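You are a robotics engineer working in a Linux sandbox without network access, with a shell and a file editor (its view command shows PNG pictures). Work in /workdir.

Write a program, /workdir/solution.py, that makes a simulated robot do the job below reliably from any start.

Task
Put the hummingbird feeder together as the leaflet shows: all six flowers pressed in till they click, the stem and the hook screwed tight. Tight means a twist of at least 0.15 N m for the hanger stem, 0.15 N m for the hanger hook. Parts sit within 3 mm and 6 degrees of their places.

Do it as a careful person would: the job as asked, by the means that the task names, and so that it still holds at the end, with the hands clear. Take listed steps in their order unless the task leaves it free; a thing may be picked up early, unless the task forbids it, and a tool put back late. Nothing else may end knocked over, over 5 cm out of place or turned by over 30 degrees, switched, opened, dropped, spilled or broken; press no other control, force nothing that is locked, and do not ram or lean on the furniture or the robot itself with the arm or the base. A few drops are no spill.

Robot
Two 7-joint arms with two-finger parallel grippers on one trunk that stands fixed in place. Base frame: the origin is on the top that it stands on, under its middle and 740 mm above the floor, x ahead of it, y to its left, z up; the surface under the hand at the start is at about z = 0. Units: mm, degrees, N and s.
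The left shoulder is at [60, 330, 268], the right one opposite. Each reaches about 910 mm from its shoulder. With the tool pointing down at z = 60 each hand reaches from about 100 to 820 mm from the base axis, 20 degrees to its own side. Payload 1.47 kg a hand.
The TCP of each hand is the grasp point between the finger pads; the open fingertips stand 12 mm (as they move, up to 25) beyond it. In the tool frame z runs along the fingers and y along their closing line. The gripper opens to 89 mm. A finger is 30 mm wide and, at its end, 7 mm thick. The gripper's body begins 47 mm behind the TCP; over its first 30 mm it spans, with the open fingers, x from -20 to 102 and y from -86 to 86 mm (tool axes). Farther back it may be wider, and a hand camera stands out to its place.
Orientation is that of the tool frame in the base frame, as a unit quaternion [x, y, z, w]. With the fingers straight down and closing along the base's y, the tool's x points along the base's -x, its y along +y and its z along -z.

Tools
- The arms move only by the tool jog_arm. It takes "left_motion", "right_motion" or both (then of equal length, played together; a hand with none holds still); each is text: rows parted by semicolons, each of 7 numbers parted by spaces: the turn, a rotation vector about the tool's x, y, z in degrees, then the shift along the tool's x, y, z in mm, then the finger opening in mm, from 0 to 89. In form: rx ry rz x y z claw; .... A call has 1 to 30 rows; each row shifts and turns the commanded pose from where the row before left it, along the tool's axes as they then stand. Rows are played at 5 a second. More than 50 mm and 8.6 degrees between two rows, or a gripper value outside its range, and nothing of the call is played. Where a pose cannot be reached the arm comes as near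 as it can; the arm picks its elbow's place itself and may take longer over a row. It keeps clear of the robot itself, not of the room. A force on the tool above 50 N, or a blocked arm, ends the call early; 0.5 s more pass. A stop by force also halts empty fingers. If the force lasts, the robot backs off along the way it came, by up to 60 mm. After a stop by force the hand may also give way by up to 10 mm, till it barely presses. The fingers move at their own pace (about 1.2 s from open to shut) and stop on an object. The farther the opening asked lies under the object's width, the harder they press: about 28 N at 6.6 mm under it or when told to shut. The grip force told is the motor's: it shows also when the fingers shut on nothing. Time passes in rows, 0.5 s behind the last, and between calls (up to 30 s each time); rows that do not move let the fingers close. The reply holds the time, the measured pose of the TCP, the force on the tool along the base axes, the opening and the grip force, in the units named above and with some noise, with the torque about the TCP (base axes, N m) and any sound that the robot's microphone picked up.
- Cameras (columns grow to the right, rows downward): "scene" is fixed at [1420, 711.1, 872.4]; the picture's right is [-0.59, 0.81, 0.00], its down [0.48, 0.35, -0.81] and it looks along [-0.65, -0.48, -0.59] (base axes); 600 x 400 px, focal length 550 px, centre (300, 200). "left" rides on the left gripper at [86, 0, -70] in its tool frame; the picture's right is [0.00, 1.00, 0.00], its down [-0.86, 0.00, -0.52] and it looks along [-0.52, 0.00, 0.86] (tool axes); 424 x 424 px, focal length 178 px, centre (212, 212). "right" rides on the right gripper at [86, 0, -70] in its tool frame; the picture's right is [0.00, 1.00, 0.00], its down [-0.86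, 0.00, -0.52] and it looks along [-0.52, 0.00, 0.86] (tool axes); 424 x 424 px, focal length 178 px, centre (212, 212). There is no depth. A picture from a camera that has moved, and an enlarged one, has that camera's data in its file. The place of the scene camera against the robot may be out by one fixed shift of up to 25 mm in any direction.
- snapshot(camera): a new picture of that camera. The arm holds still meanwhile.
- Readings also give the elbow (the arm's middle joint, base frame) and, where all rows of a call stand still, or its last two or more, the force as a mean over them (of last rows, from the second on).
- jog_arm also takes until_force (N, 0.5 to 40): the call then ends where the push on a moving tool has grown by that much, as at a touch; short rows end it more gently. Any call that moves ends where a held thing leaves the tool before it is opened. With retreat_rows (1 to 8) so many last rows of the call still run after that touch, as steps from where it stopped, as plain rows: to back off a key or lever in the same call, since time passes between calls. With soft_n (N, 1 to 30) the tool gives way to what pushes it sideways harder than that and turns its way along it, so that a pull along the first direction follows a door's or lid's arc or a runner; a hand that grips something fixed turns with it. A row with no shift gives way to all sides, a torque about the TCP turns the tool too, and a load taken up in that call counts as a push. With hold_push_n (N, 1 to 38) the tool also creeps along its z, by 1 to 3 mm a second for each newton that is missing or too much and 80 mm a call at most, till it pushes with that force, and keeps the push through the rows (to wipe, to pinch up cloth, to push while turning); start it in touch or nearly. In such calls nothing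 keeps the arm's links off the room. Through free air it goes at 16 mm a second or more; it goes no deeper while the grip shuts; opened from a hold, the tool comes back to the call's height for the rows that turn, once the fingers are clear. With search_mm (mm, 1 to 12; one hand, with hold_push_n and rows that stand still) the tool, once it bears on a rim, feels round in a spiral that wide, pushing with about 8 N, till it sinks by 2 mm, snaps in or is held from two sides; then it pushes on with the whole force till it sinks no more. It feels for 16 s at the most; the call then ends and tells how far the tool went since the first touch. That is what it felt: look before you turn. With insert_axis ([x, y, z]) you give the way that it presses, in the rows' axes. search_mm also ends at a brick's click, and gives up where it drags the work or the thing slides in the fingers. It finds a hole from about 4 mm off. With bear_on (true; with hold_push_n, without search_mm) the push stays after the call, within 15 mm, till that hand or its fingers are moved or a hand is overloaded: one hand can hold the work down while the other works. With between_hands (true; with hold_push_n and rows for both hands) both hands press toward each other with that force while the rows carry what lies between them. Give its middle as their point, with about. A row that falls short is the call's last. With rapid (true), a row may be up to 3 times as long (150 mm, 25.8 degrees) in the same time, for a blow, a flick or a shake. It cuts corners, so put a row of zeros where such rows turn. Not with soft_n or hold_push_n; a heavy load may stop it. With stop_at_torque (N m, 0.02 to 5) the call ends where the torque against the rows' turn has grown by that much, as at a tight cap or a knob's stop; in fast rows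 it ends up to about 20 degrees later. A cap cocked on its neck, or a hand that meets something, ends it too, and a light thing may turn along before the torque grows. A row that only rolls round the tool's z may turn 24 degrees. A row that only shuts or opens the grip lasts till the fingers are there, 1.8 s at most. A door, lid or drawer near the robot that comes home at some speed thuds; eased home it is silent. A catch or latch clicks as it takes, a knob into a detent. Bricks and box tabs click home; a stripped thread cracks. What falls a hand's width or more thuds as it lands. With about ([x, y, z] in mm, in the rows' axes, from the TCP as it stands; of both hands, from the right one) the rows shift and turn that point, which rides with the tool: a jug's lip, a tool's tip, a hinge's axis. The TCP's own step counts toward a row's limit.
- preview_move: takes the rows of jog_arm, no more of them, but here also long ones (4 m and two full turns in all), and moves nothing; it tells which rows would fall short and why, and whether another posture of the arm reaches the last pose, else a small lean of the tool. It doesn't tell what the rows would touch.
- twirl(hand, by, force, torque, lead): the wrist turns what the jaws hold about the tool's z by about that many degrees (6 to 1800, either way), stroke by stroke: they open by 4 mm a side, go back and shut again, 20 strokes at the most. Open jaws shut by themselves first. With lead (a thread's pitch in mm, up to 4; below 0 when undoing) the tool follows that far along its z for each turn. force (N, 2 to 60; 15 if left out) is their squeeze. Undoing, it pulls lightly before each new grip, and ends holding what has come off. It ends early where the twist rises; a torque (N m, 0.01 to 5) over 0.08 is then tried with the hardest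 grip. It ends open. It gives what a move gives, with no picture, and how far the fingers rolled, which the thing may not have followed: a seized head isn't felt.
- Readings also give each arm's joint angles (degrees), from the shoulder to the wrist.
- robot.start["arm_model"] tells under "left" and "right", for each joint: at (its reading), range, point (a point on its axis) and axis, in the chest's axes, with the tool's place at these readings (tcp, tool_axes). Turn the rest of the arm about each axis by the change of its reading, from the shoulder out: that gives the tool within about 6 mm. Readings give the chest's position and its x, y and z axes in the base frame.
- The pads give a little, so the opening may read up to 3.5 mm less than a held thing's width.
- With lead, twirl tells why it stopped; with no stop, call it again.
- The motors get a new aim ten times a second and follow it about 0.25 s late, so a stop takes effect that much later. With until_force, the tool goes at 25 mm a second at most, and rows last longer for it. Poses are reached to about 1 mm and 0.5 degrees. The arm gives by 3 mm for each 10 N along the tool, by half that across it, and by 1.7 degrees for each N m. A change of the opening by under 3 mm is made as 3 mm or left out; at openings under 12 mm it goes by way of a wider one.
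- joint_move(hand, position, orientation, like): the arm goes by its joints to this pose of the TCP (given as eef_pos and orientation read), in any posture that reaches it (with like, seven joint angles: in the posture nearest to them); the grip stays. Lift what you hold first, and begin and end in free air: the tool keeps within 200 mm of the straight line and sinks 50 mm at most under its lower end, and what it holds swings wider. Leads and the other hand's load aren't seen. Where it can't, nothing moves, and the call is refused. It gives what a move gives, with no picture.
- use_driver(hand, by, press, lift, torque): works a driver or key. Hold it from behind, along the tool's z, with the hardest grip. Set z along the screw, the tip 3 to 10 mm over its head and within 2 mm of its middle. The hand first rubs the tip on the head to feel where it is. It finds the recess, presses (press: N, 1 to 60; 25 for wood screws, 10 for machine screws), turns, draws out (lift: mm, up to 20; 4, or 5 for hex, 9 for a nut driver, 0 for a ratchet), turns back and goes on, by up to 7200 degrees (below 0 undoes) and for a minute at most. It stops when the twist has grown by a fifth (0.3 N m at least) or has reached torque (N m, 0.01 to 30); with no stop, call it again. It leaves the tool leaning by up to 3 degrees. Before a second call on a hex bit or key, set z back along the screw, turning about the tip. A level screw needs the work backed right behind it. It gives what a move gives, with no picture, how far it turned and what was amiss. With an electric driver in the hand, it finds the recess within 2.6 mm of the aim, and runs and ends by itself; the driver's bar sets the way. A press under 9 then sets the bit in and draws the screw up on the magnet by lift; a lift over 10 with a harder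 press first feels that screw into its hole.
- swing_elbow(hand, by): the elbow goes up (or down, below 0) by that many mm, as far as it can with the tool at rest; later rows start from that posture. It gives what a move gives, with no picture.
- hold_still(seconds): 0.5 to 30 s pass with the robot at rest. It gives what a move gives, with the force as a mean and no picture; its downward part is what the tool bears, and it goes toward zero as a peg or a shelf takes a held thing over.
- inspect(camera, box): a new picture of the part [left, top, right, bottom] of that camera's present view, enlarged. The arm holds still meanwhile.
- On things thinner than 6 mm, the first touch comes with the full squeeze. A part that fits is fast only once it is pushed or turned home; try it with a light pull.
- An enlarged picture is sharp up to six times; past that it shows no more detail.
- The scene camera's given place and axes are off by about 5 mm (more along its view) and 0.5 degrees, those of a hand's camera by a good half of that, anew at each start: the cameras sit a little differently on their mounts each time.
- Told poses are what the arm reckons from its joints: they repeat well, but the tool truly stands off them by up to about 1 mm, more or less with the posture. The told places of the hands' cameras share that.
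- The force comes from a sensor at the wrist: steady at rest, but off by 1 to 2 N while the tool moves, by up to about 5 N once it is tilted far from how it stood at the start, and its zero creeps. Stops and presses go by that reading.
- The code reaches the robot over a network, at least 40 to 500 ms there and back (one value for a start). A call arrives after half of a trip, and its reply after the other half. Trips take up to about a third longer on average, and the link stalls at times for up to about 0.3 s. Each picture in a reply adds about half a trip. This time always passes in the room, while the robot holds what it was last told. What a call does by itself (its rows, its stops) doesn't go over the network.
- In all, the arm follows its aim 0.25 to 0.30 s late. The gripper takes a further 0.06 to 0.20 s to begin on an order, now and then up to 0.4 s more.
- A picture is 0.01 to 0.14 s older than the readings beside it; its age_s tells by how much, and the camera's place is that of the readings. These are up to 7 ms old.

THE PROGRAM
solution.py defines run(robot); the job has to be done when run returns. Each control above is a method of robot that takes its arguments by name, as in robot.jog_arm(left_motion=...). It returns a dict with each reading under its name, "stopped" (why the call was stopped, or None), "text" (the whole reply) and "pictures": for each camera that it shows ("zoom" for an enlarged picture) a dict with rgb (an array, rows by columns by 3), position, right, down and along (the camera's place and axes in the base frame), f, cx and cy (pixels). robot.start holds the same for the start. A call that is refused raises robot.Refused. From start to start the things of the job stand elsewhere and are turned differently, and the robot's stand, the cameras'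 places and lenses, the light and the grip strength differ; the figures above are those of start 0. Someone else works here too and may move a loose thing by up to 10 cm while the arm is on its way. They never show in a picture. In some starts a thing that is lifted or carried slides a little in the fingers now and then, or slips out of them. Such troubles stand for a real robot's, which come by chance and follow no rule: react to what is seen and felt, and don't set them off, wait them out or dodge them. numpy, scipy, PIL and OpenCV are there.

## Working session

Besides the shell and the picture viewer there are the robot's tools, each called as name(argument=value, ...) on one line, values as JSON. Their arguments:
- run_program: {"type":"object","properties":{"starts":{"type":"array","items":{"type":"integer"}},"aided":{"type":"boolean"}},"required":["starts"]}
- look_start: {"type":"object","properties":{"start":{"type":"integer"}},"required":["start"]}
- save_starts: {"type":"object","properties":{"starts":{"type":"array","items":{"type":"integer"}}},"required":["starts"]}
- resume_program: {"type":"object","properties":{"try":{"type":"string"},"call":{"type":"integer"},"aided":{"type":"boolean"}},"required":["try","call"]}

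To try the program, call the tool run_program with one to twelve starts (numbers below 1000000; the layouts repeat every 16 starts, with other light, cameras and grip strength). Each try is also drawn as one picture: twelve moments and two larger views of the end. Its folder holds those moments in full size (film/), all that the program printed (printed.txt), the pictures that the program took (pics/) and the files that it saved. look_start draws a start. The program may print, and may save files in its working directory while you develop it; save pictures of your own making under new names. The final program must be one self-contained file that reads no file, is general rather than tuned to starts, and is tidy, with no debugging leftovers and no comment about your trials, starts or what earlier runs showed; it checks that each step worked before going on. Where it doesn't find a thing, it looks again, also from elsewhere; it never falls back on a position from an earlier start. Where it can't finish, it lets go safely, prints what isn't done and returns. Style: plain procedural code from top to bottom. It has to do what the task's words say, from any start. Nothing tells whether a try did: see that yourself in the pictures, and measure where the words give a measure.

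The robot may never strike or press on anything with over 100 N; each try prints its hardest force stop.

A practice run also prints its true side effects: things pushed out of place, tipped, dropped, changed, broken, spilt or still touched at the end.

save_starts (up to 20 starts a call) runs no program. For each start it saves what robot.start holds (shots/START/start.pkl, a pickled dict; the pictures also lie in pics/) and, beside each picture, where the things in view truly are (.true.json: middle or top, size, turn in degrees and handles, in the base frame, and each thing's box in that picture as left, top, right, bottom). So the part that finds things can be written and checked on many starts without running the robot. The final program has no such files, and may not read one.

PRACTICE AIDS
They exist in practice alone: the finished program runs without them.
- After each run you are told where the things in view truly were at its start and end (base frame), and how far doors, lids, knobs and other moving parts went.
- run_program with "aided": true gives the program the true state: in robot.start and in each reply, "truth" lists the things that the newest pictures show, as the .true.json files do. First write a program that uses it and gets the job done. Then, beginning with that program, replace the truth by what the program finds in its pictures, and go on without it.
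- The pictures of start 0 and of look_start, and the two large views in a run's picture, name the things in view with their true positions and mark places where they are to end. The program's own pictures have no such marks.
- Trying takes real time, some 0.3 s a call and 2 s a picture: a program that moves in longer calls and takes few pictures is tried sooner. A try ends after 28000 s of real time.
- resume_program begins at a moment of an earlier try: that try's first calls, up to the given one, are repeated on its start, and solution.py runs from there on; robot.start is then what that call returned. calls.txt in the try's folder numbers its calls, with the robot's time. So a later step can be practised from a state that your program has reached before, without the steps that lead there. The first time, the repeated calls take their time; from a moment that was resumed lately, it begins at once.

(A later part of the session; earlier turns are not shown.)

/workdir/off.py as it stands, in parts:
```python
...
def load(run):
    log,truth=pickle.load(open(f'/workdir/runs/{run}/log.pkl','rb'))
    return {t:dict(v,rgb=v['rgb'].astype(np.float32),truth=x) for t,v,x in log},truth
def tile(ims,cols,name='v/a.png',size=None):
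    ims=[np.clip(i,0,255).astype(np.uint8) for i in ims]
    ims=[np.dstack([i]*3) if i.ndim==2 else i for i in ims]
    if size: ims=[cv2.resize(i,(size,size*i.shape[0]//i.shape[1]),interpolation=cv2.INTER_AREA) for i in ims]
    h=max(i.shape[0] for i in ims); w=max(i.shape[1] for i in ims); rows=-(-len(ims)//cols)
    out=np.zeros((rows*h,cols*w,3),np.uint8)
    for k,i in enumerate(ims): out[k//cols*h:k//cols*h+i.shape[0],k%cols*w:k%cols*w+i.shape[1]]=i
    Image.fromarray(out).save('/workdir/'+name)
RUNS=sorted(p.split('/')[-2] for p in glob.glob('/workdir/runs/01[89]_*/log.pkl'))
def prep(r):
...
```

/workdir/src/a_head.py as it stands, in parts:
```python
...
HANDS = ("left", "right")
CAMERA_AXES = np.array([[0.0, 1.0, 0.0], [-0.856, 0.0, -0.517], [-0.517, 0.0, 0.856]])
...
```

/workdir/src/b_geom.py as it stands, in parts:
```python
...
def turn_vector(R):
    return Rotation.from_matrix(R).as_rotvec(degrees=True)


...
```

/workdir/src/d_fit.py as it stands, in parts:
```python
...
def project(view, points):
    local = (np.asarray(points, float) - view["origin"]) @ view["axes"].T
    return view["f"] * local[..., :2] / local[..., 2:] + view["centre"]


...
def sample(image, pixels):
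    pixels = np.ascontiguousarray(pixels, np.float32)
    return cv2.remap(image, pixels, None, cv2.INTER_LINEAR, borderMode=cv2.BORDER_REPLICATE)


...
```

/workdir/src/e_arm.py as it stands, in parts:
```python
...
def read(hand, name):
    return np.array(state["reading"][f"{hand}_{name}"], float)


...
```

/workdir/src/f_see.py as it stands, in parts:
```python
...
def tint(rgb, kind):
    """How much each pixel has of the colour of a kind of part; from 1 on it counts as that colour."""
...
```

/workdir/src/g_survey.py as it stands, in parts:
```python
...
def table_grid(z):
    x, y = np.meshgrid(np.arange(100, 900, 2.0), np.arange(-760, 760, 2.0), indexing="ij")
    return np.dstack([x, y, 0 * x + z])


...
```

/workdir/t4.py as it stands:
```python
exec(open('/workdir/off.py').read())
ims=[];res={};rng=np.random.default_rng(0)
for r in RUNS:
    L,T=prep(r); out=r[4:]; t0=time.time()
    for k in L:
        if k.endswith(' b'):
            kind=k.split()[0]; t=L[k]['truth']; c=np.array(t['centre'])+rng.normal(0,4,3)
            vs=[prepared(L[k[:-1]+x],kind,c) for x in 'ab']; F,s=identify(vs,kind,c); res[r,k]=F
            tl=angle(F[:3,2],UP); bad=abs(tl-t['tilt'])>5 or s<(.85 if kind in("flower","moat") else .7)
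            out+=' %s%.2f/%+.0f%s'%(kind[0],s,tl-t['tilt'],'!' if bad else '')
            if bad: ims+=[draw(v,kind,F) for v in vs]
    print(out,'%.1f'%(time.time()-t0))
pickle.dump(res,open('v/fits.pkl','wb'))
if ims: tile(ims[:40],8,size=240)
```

View /workdir/start0/pics/000_scene.png

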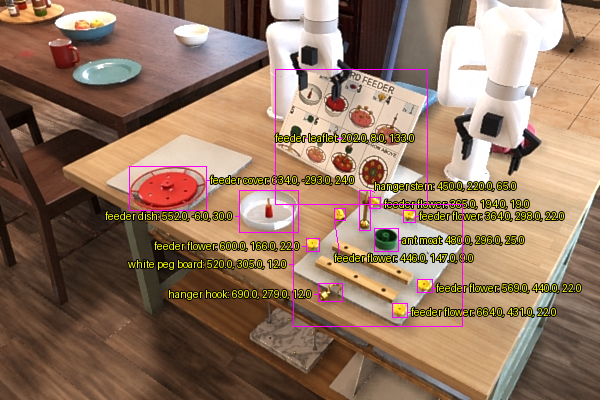

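```bash
cd /workdir && cat > t7.py <<'E'
exec(open('/workdir/off.py').read())
ims=[]
for r in RUNS[1:12:4]:
    L,T=prep(r); ims+=[L[k]['rgb'] for k in 'ABCD']
    print(r,[(t['name'][-6:],t['centre'],t['tilt']) for t in T])
tile(ims,4)
E
python3 t7.py; cat shots/0/pics/*scene*.true.json | head -c 1500; ls shots/0 shots/0/pics
```

```text
018_start19 [('r dish', [640.0, -144.0, 30.0], 0), (' cover', [620.0, -444.0, 24.0], 0), ('t moat', [722.0, 264.0, 25.0], 0), ('flower', [685.0, 361.0, 9.0], 58), ('flower', [701.0, 91.0, 22.0], 0), ('flower', [581.0, 293.0, 19.0], 58), ('flower', [565.0, 36.0, 9.0], 58), ('flower', [391.0, 227.0, 9.0], 58), ('flower', [430.0, 95.0, 22.0], 0), ('r stem', [500.0, 120.0, 65.0], 0), ('r hook', [644.0, 165.0, 18.0], 101), ('eaflet', [246.0, -152.0, 133.0], 0), (' board', [566.0, -434.0, 5.0], 0), (' board', [570.0, 205.0, 12.0], 0)]
019_start20 [('r dish', [623.0, -178.0, 30.0], 0), (' cover', [548.0, -421.0, 24.0], 0), ('t moat', [569.0, 168.0, 25.0], 0), ('flower', [445.0, 169.0, 22.0], 0), ('flower', [575.0, 69.0, 22.0], 0), ('flower', [622.0, 268.0, 27.0], 0), ('flower', [566.0, 278.0, 22.0], 0), ('flower', [485.0, 276.0, 22.0], 0), ('flower', [455.0, 220.0, 22.0], 0), ('r stem', [512.0, 112.0, 65.0], 0), ('r hook', [639.0, 78.0, 18.0], 101), ('eaflet', [257.0, -168.0, 133.0], 0), (' board', [581.0, 197.0, 12.0], 0), (' board', [575.0, -458.0, 5.0], 0)]
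019_start26 [('r dish', [498.0, -48.0, 30.0], 0), (' cover', [691.0, -315.0, 24.0], 0), ('t moat', [646.0, 72.0, 25.0], 0), ('flower', [721.0, 132.0, 22.0], 0), ('flower', [381.0, 214.0, 9.0], 58), ('flower', [717.0, 206.0, 22.0], 0), ('flower', [449.0, 298.0, 22.0], 0), ('flower', [764.0, 310.0, 9.0], 58), ('flower', [578.0, 353.0, 14.0], 88), ('r stem', [500.0, 120.0, 65.0], 0), ('r hook', [567.0, 194.0, 18.0], 101), ('eaflet', [274.0, -125.0, 133.0], 0), (' board', [570.0, 205.0, 12.0], 0), (' board', [589.0, -328.0, 5.0], 0)]
{"time_s": 0.0, "things": [{"name": "feeder dish", "centre": [552.0, -6.0, 30.0], "size": [150.0, 148.0, 60.0], "yaw": 171.0, "tilt": 0, "foot_top_z": [0.0, 60.0], "box": [239, 190, 298, 232]}, {"name": "feeder cover", "centre": [634.0, -293.0, 24.0], "size": [208.0, 207.0, 27.0], "yaw": 106.0, "tilt": 0, "foot_top_z": [10.0, 37.0], "box": [129, 166, 206, 210]}, {"name": "ant moat", "centre": [480.0, 296.0, 25.0], "size": [56.0, 56.0, 30.0], "yaw": 151.0, "tilt": 0, "foot_top_z": [10.0, 40.0], "box": [374, 228, 398, 251]}, {"name": "feeder flower", "centre": [600.0, 166.0, 22.0], "size": [29.0, 28.0, 23.0], "yaw": 27.0, "tilt": 0, "foot_top_z": [10.0, 33.0], "box": [306, 238, 319, 251]}, {"name": "feeder flower", "centre": [569.0, 440.0, 22.0], "size": [29.0, 28.0, 23.0], "yaw": 136.0, "tilt": 0, "foot_top_z": [10.0, 33.0], "box": [417, 279, 432, 292]}, {"name": "feeder flower", "centre": [364.0, 298.0, 22.0], "size": [29.0, 28.0, 23.0], "yaw": 148.0, "tilt": 0, "foot_top_z": [10.0, 33.0], "box": [403, 210, 415, 222]}, {"name": "feeder flower", "centre": [365.0, 194.0, 19.0], "size": [29.0, 28.0, 23.0], "yaw": 84.0, "tilt": 59, "foot_top_z": [1.0, 37.0], "box": [369, 197, 380, 208]}, {"name": "feeder flower", "centre": [446.0, 147.0, 9.0], "size":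 [29.0, 28.0, 23.0], "yaw": -106.0, "tilt": 58, "foot_top_z": [-13.0, 32.0], "box": [334, 208, 345, 220]}, {"name": "feeder flower", "centre": [664.0, 431.0, 22.0], "size": [29.0, 28.0, 23.0], "yaw": 134.0, "tilt": 0, "foot_top_z": [shots/0:
pics
start.pkl

shots/0/pics:
000_left.json
000_left.png
000_left.true.json
000_right.json
000_right.png
000_right.true.json
000_scene.json
000_scene.png
000_scene.true.json
```

View /workdir/v/a.png

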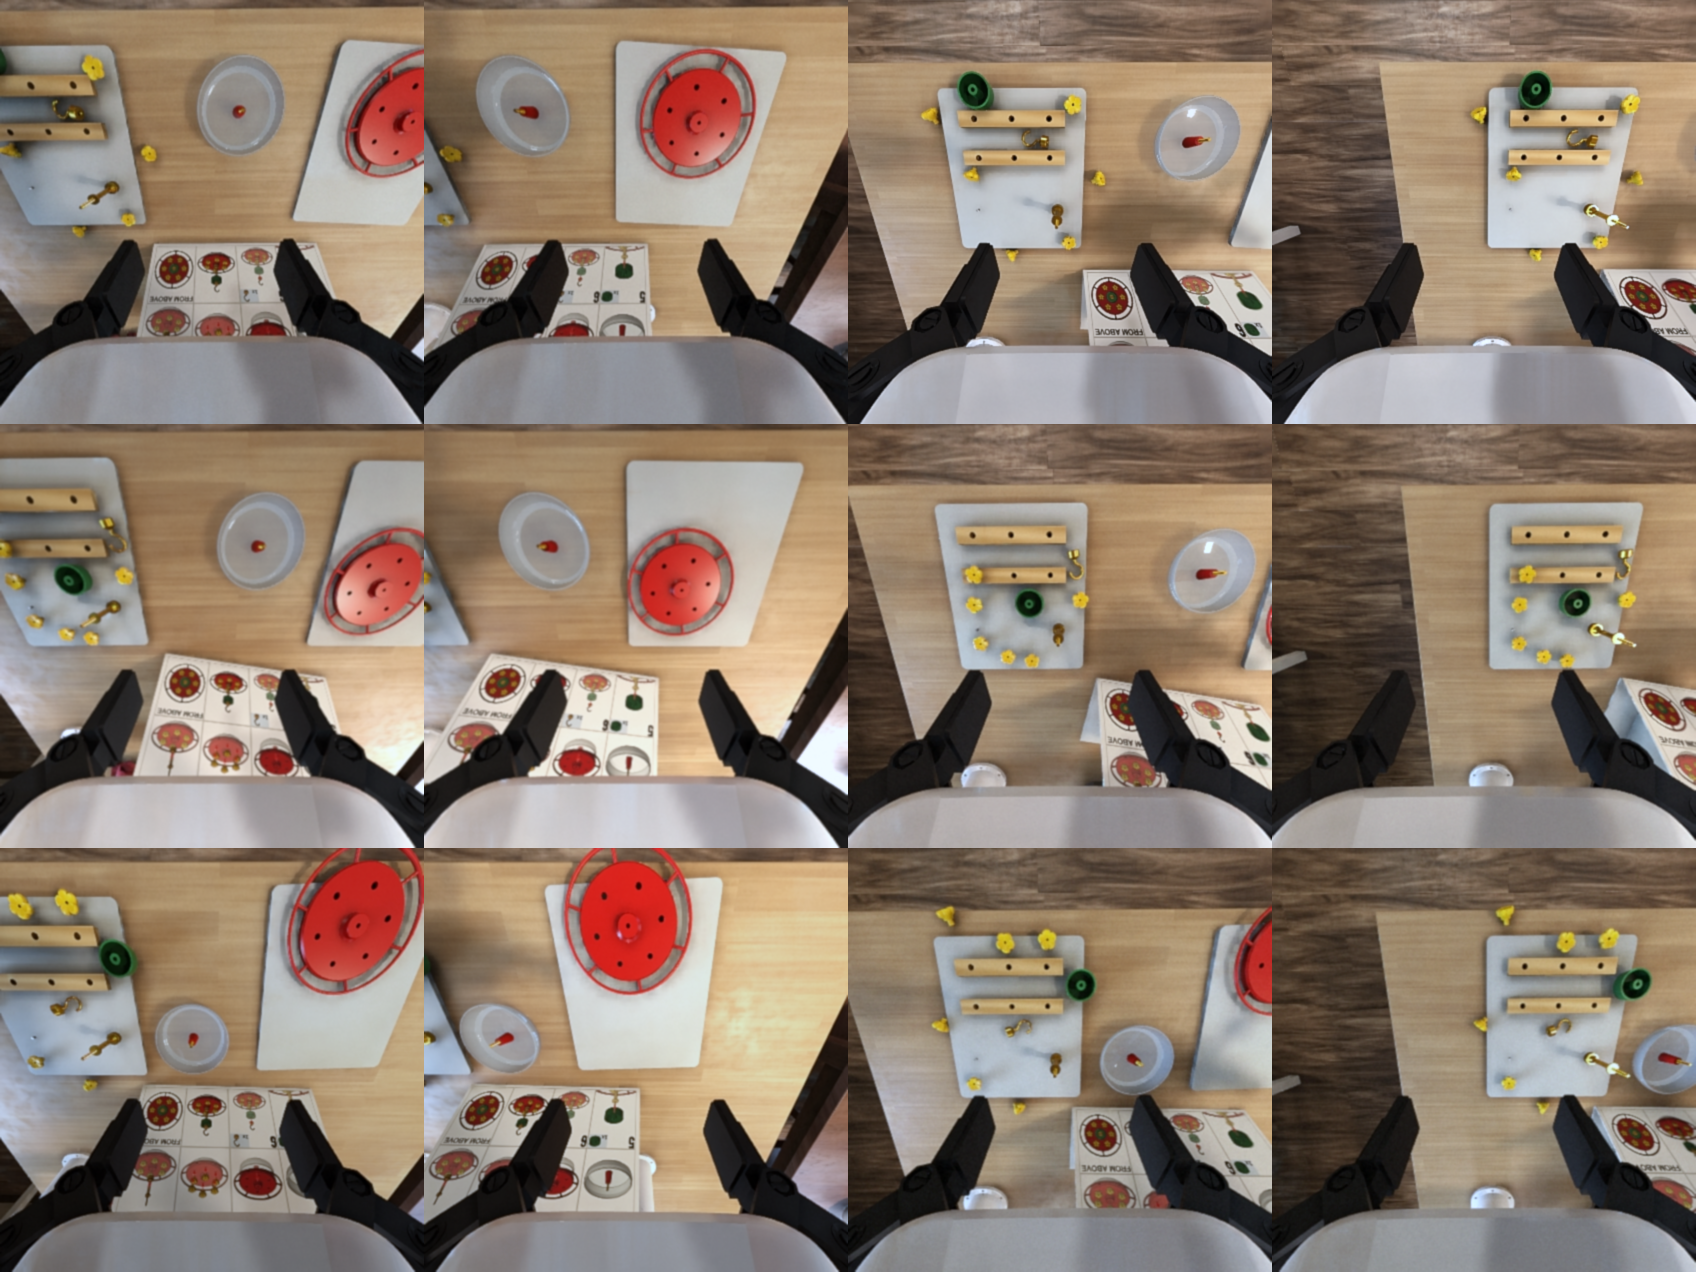

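```bash
cd /workdir && cat > t8.py <<'E'
exec(open('/workdir/off.py').read())
ims=[]
for r in RUNS:
    L,T=prep(r)
    ms=[]
    for k in 'CD':
        v=L[k]; ms.append(np.clip(sample(tint(v['rgb'],'flower'),project(v,table_grid(22))),0,2))
    a=np.minimum(*ms)
    im=np.dstack([(a>1)*255,(a>.85)*200,ms[0]*60+ms[1]*60])[100:360,330:640][::-1,::-1]
    ims.append(im)
tile(ims,4,size=450)
E
python3 t8.py; python3 t4.py
```

```text
start17 m0.97/-1 h0.87/+1 f0.95/+1 s0.80/+0 f0.96/+1 f0.94/+1 f0.94/+2 f0.95/+1 f0.86/-1 3.2
start19 f0.97/+1 f0.95/+1 f0.95/+0 s0.80/+0 h0.90/-0 f0.92/+0 m0.96/+0 f0.95/+0 f0.96/+1 3.4
start22 f0.95/+1 s0.81/+0 f0.95/+1 m0.97/+1 f0.95/+1 h0.88/+0 f0.94/-0 f0.96/+1 f0.95/+1 3.5
start25 s0.79/+0 f0.94/+1 f0.94/+0 f0.96/+0 m0.96/+2 f0.94/+1 f0.95/+0 f0.96/+1 h0.81/+0 3.8
start18 f0.96/+1 f0.94/+0 s0.77/+0 f0.94/+1 f0.93/+1 f0.93/+2 f0.96/+1 m0.97/+1 h0.70/+6! 3.5
start20 f0.97/+0 h0.83/+0 s0.79/+0 m0.97/+0 f0.95/+1 f0.95/+1 f0.96/+1 f0.95/+0 f0.94/+0 3.3
start21 f0.96/+1 s0.82/+0 f0.95/+1 f0.94/-0 f0.96/+1 h0.86/-1 m0.97/+1 f0.97/+1 f0.96/+0 3.1
start23 f0.95/+1 s0.77/+0 f0.96/+2 f0.96/+1 m0.96/+1 f0.94/+0 f0.94/+2 h0.86/-0 f0.96/+1 3.0
start24 m0.98/-1 f0.95/+0 f0.96/+1 s0.82/+0 f0.93/+2 f0.94/+1 f0.94/+0 h0.76/-1 f0.95/+1 3.3
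start26 m0.96/+1 s0.77/+0 f0.95/+1 h0.77/+0 f0.96/+1 f0.94/-0 f0.94/+1 f0.96/+1 f0.91/-0 3.5
start27 f0.94/+1 f0.96/+0 s0.77/+0 f0.96/+1 f0.94/+1 f0.96/+2 m0.96/+1 h0.84/+0 f0.93/-0 3.5
start28 f0.97/+1 s0.78/+0 h0.76/-0 m0.98/+1 f0.96/+1 f0.94/+1 f0.94/+1 f0.95/+1 f0.96/+1 3.4
start29 f0.94/+1 f0.94/+1 s0.77/+0 m0.97/+1 f0.94/+1 h0.81/-2 f0.96/+2 f0.95/+1 f0.96/+0 3.2
start30 f0.93/-1 f0.95/+0 s0.82/+0 f0.96/+1 f0.95/-0 f0.97/+0 f0.96/+0 h0.89/+0 m0.96/+1 3.1
start31 f0.95/+0 f0.96/-1 s0.77/+0 f0.94/+0 f0.93/+1 f0.95/+1 h0.80/-1 m0.92/-1 f0.93/+1 3.1
start32 f0.95/+1 f0.94/+1 f0.97/-1 s0.81/+0 h0.82/-0 m0.96/+1 f0.96/+0 f0.95/+1 f0.96/+0 3.2
```

View /workdir/v/a.png

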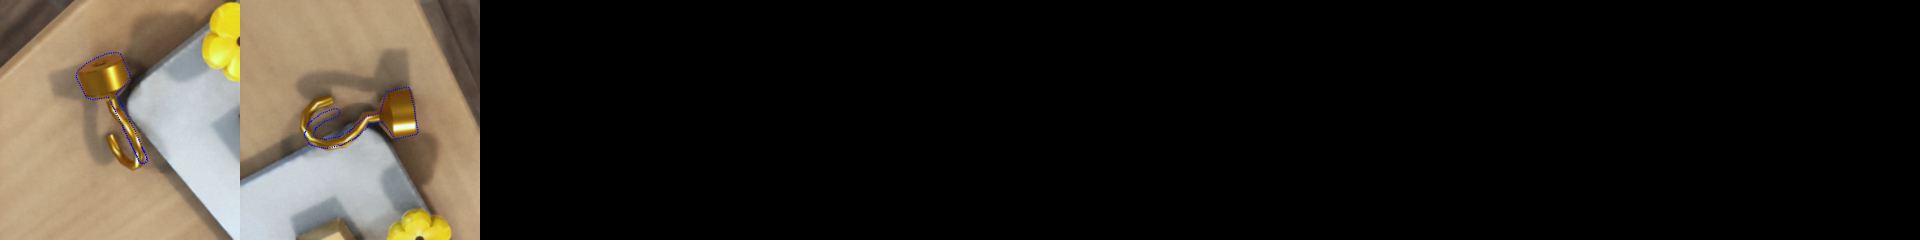

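```bash
cd /workdir
python3 t8.py
```

```text
(no output)
```

View /workdir/v/a.png

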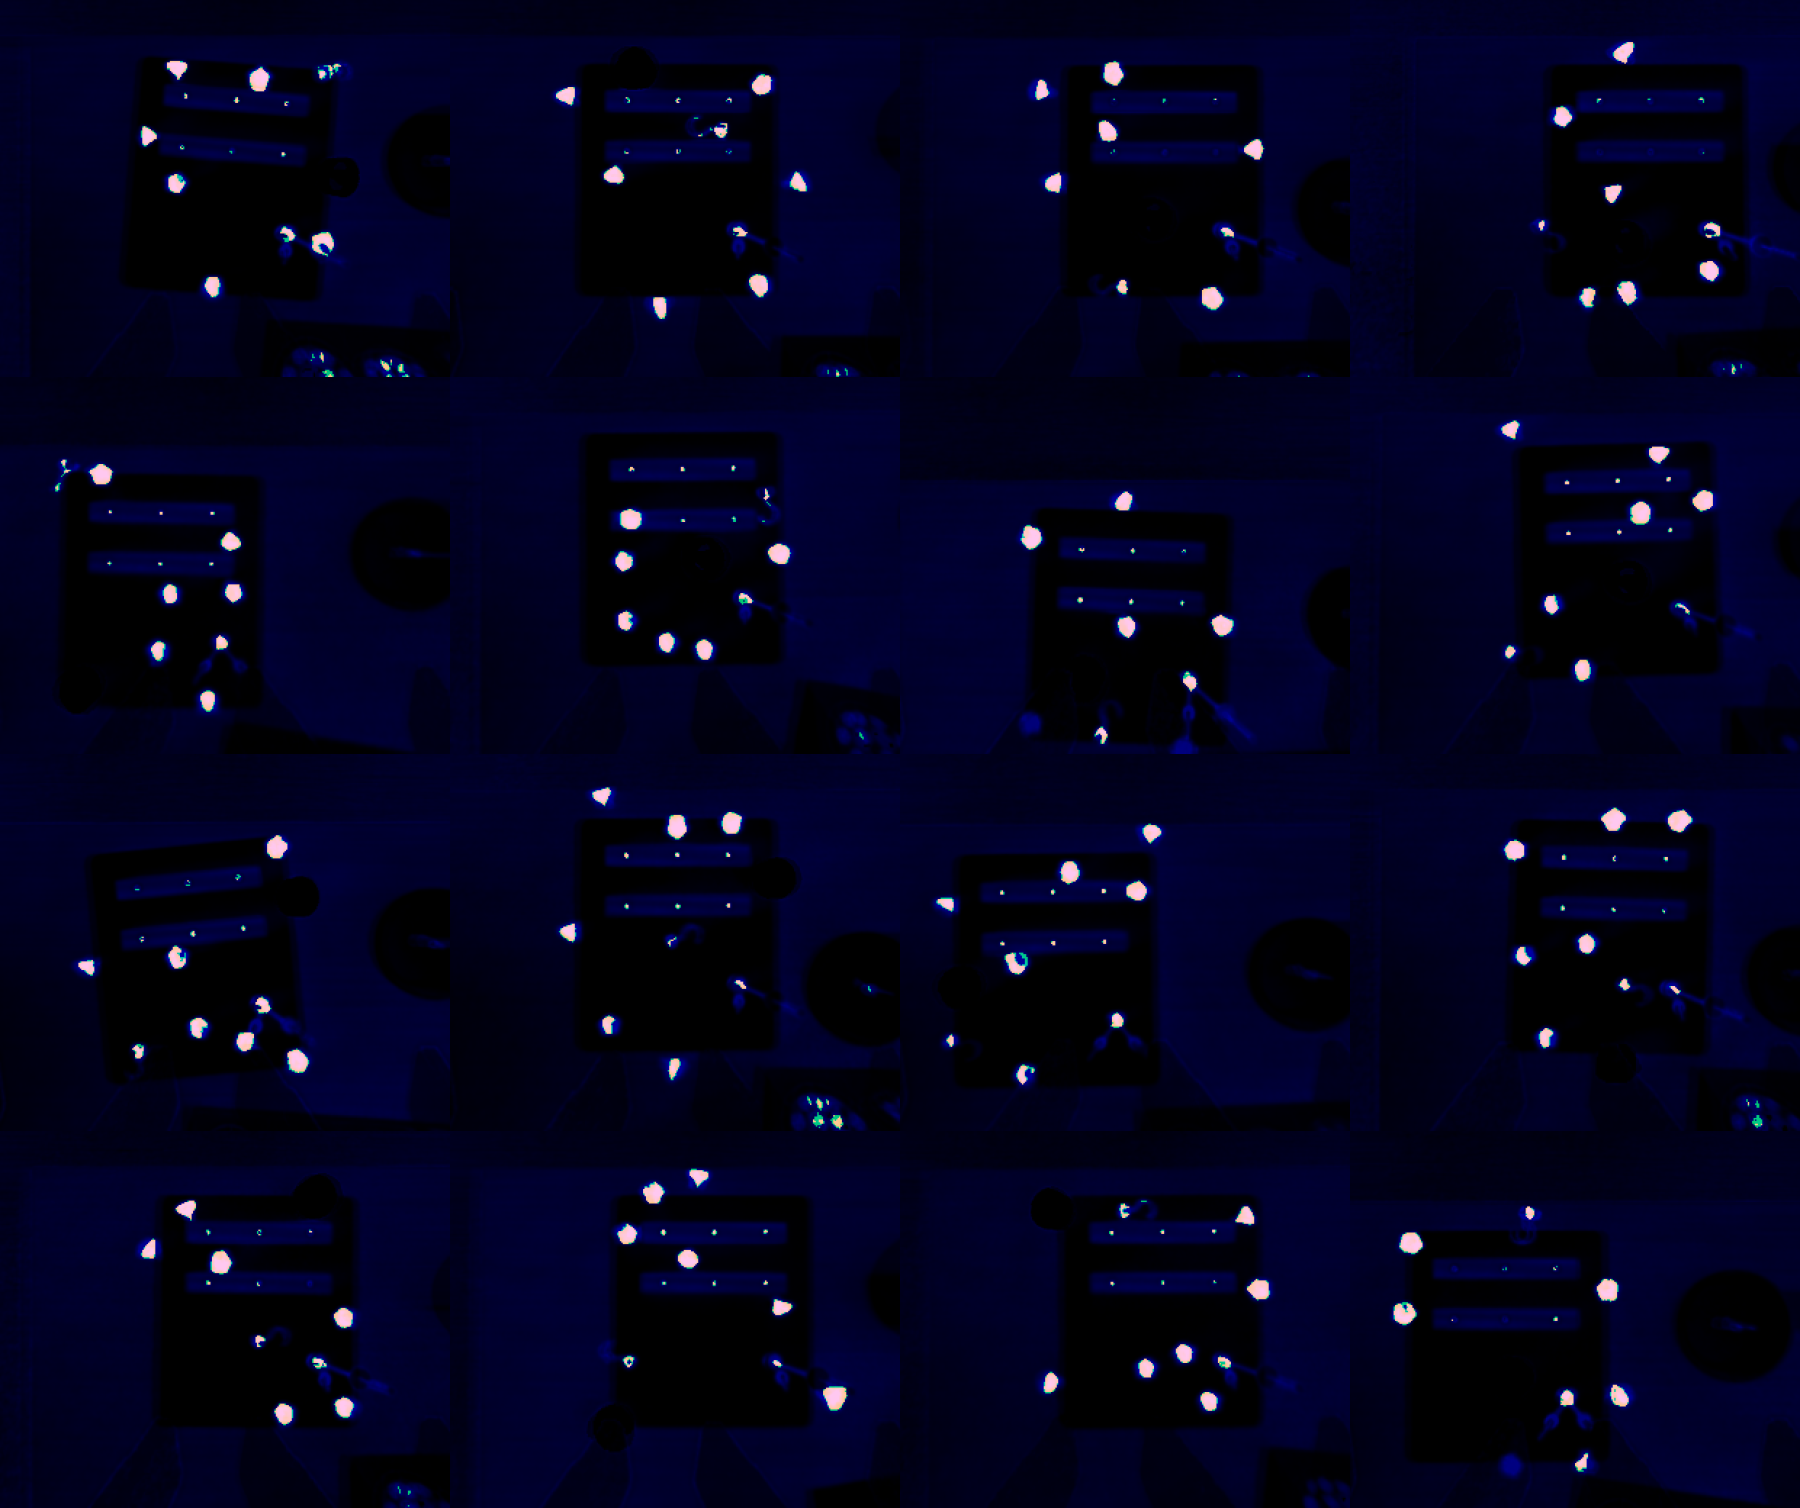

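```bash
cd /workdir && cat > t9.py <<'E'
exec(open('/workdir/off.py').read())
np.set_printoptions(precision=2,suppress=True)
A=CAMERA_AXES/np.linalg.norm(CAMERA_AXES,axis=1,keepdims=True)
for r in RUNS[:3]:
    L,T=load(r)
    for h in HANDS:
        b=[];t=[]
        for k,v in L.items():
            if v['hand']!=h: continue
            R=v['tool'][:3,:3]; E=v['told_axes'].T@A@R.T; e=turn_vector(E); b.append(e); t.append(R.T@e)
        print(r,h,'base',np.mean(b,0),np.std(b,0),'tool',np.mean(t,0),np.std(t,0))
print(v['told_axes'].tolist(), {k:(v['rgb'].shape,round(v['f'])) for k,v in list(L.items())[:12]})
E
python3 t9.py; cat start0/pics/000_left.json
```

```text
018_start17 left base [-0.02 -0.03 -0.  ] [0.05 0.05 0.06] tool [-0.01  0.02  0.  ] [0.06 0.05 0.06]
018_start17 right base [-0.03 -0.01  0.02] [0.02 0.05 0.05] tool [-0.03  0.   -0.02] [0.03 0.05 0.05]
018_start19 left base [ 0.01 -0.04  0.03] [0.04 0.07 0.03] tool [ 0.02  0.03 -0.03] [0.06 0.05 0.03]
018_start19 right base [ 0.02 -0.01  0.07] [0.03 0.05 0.04] tool [ 0.03  0.   -0.07] [0.04 0.04 0.04]
018_start22 left base [-0.03  0.15  0.05] [0.04 0.04 0.04] tool [-0.05 -0.09 -0.05] [0.11 0.07 0.04]
018_start22 right base [-0.01  0.13  0.03] [0.05 0.06 0.05] tool [ 0.04 -0.09 -0.03] [0.09 0.08 0.05]
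[[0.7637, -0.6455, -0.0012], [-0.5506, -0.6524, 0.5206], [-0.3369, -0.397, -0.8537]] {'A': ((424, 424, 3), 178), 'B': ((424, 424, 3), 178), 'cal0': ((424, 424, 3), 427), 'cal1': ((424, 424, 3), 429), 'cal2': ((424, 424, 3), 429), 'cal3': ((424, 424, 3), 317), 'dishw': ((424, 424, 3), 178), 'post': ((424, 424, 3), 944), 'C': ((424, 424, 3), 178), 'D': ((424, 424, 3), 178), 'flower 0 a': ((424, 424, 3), 1079), 'flower 0 b': ((424, 424, 3), 1079)}
{"position": [327.4, 475.6, 351.8], "right": [0.0001, 1.0, -0.0006], "down": [0.856, 0.0002, 0.517], "along": [0.517, -0.0006, -0.856], "f": 178.1, "cx": 212.0, "cy": 212.0, "age_s": 0.036}
```

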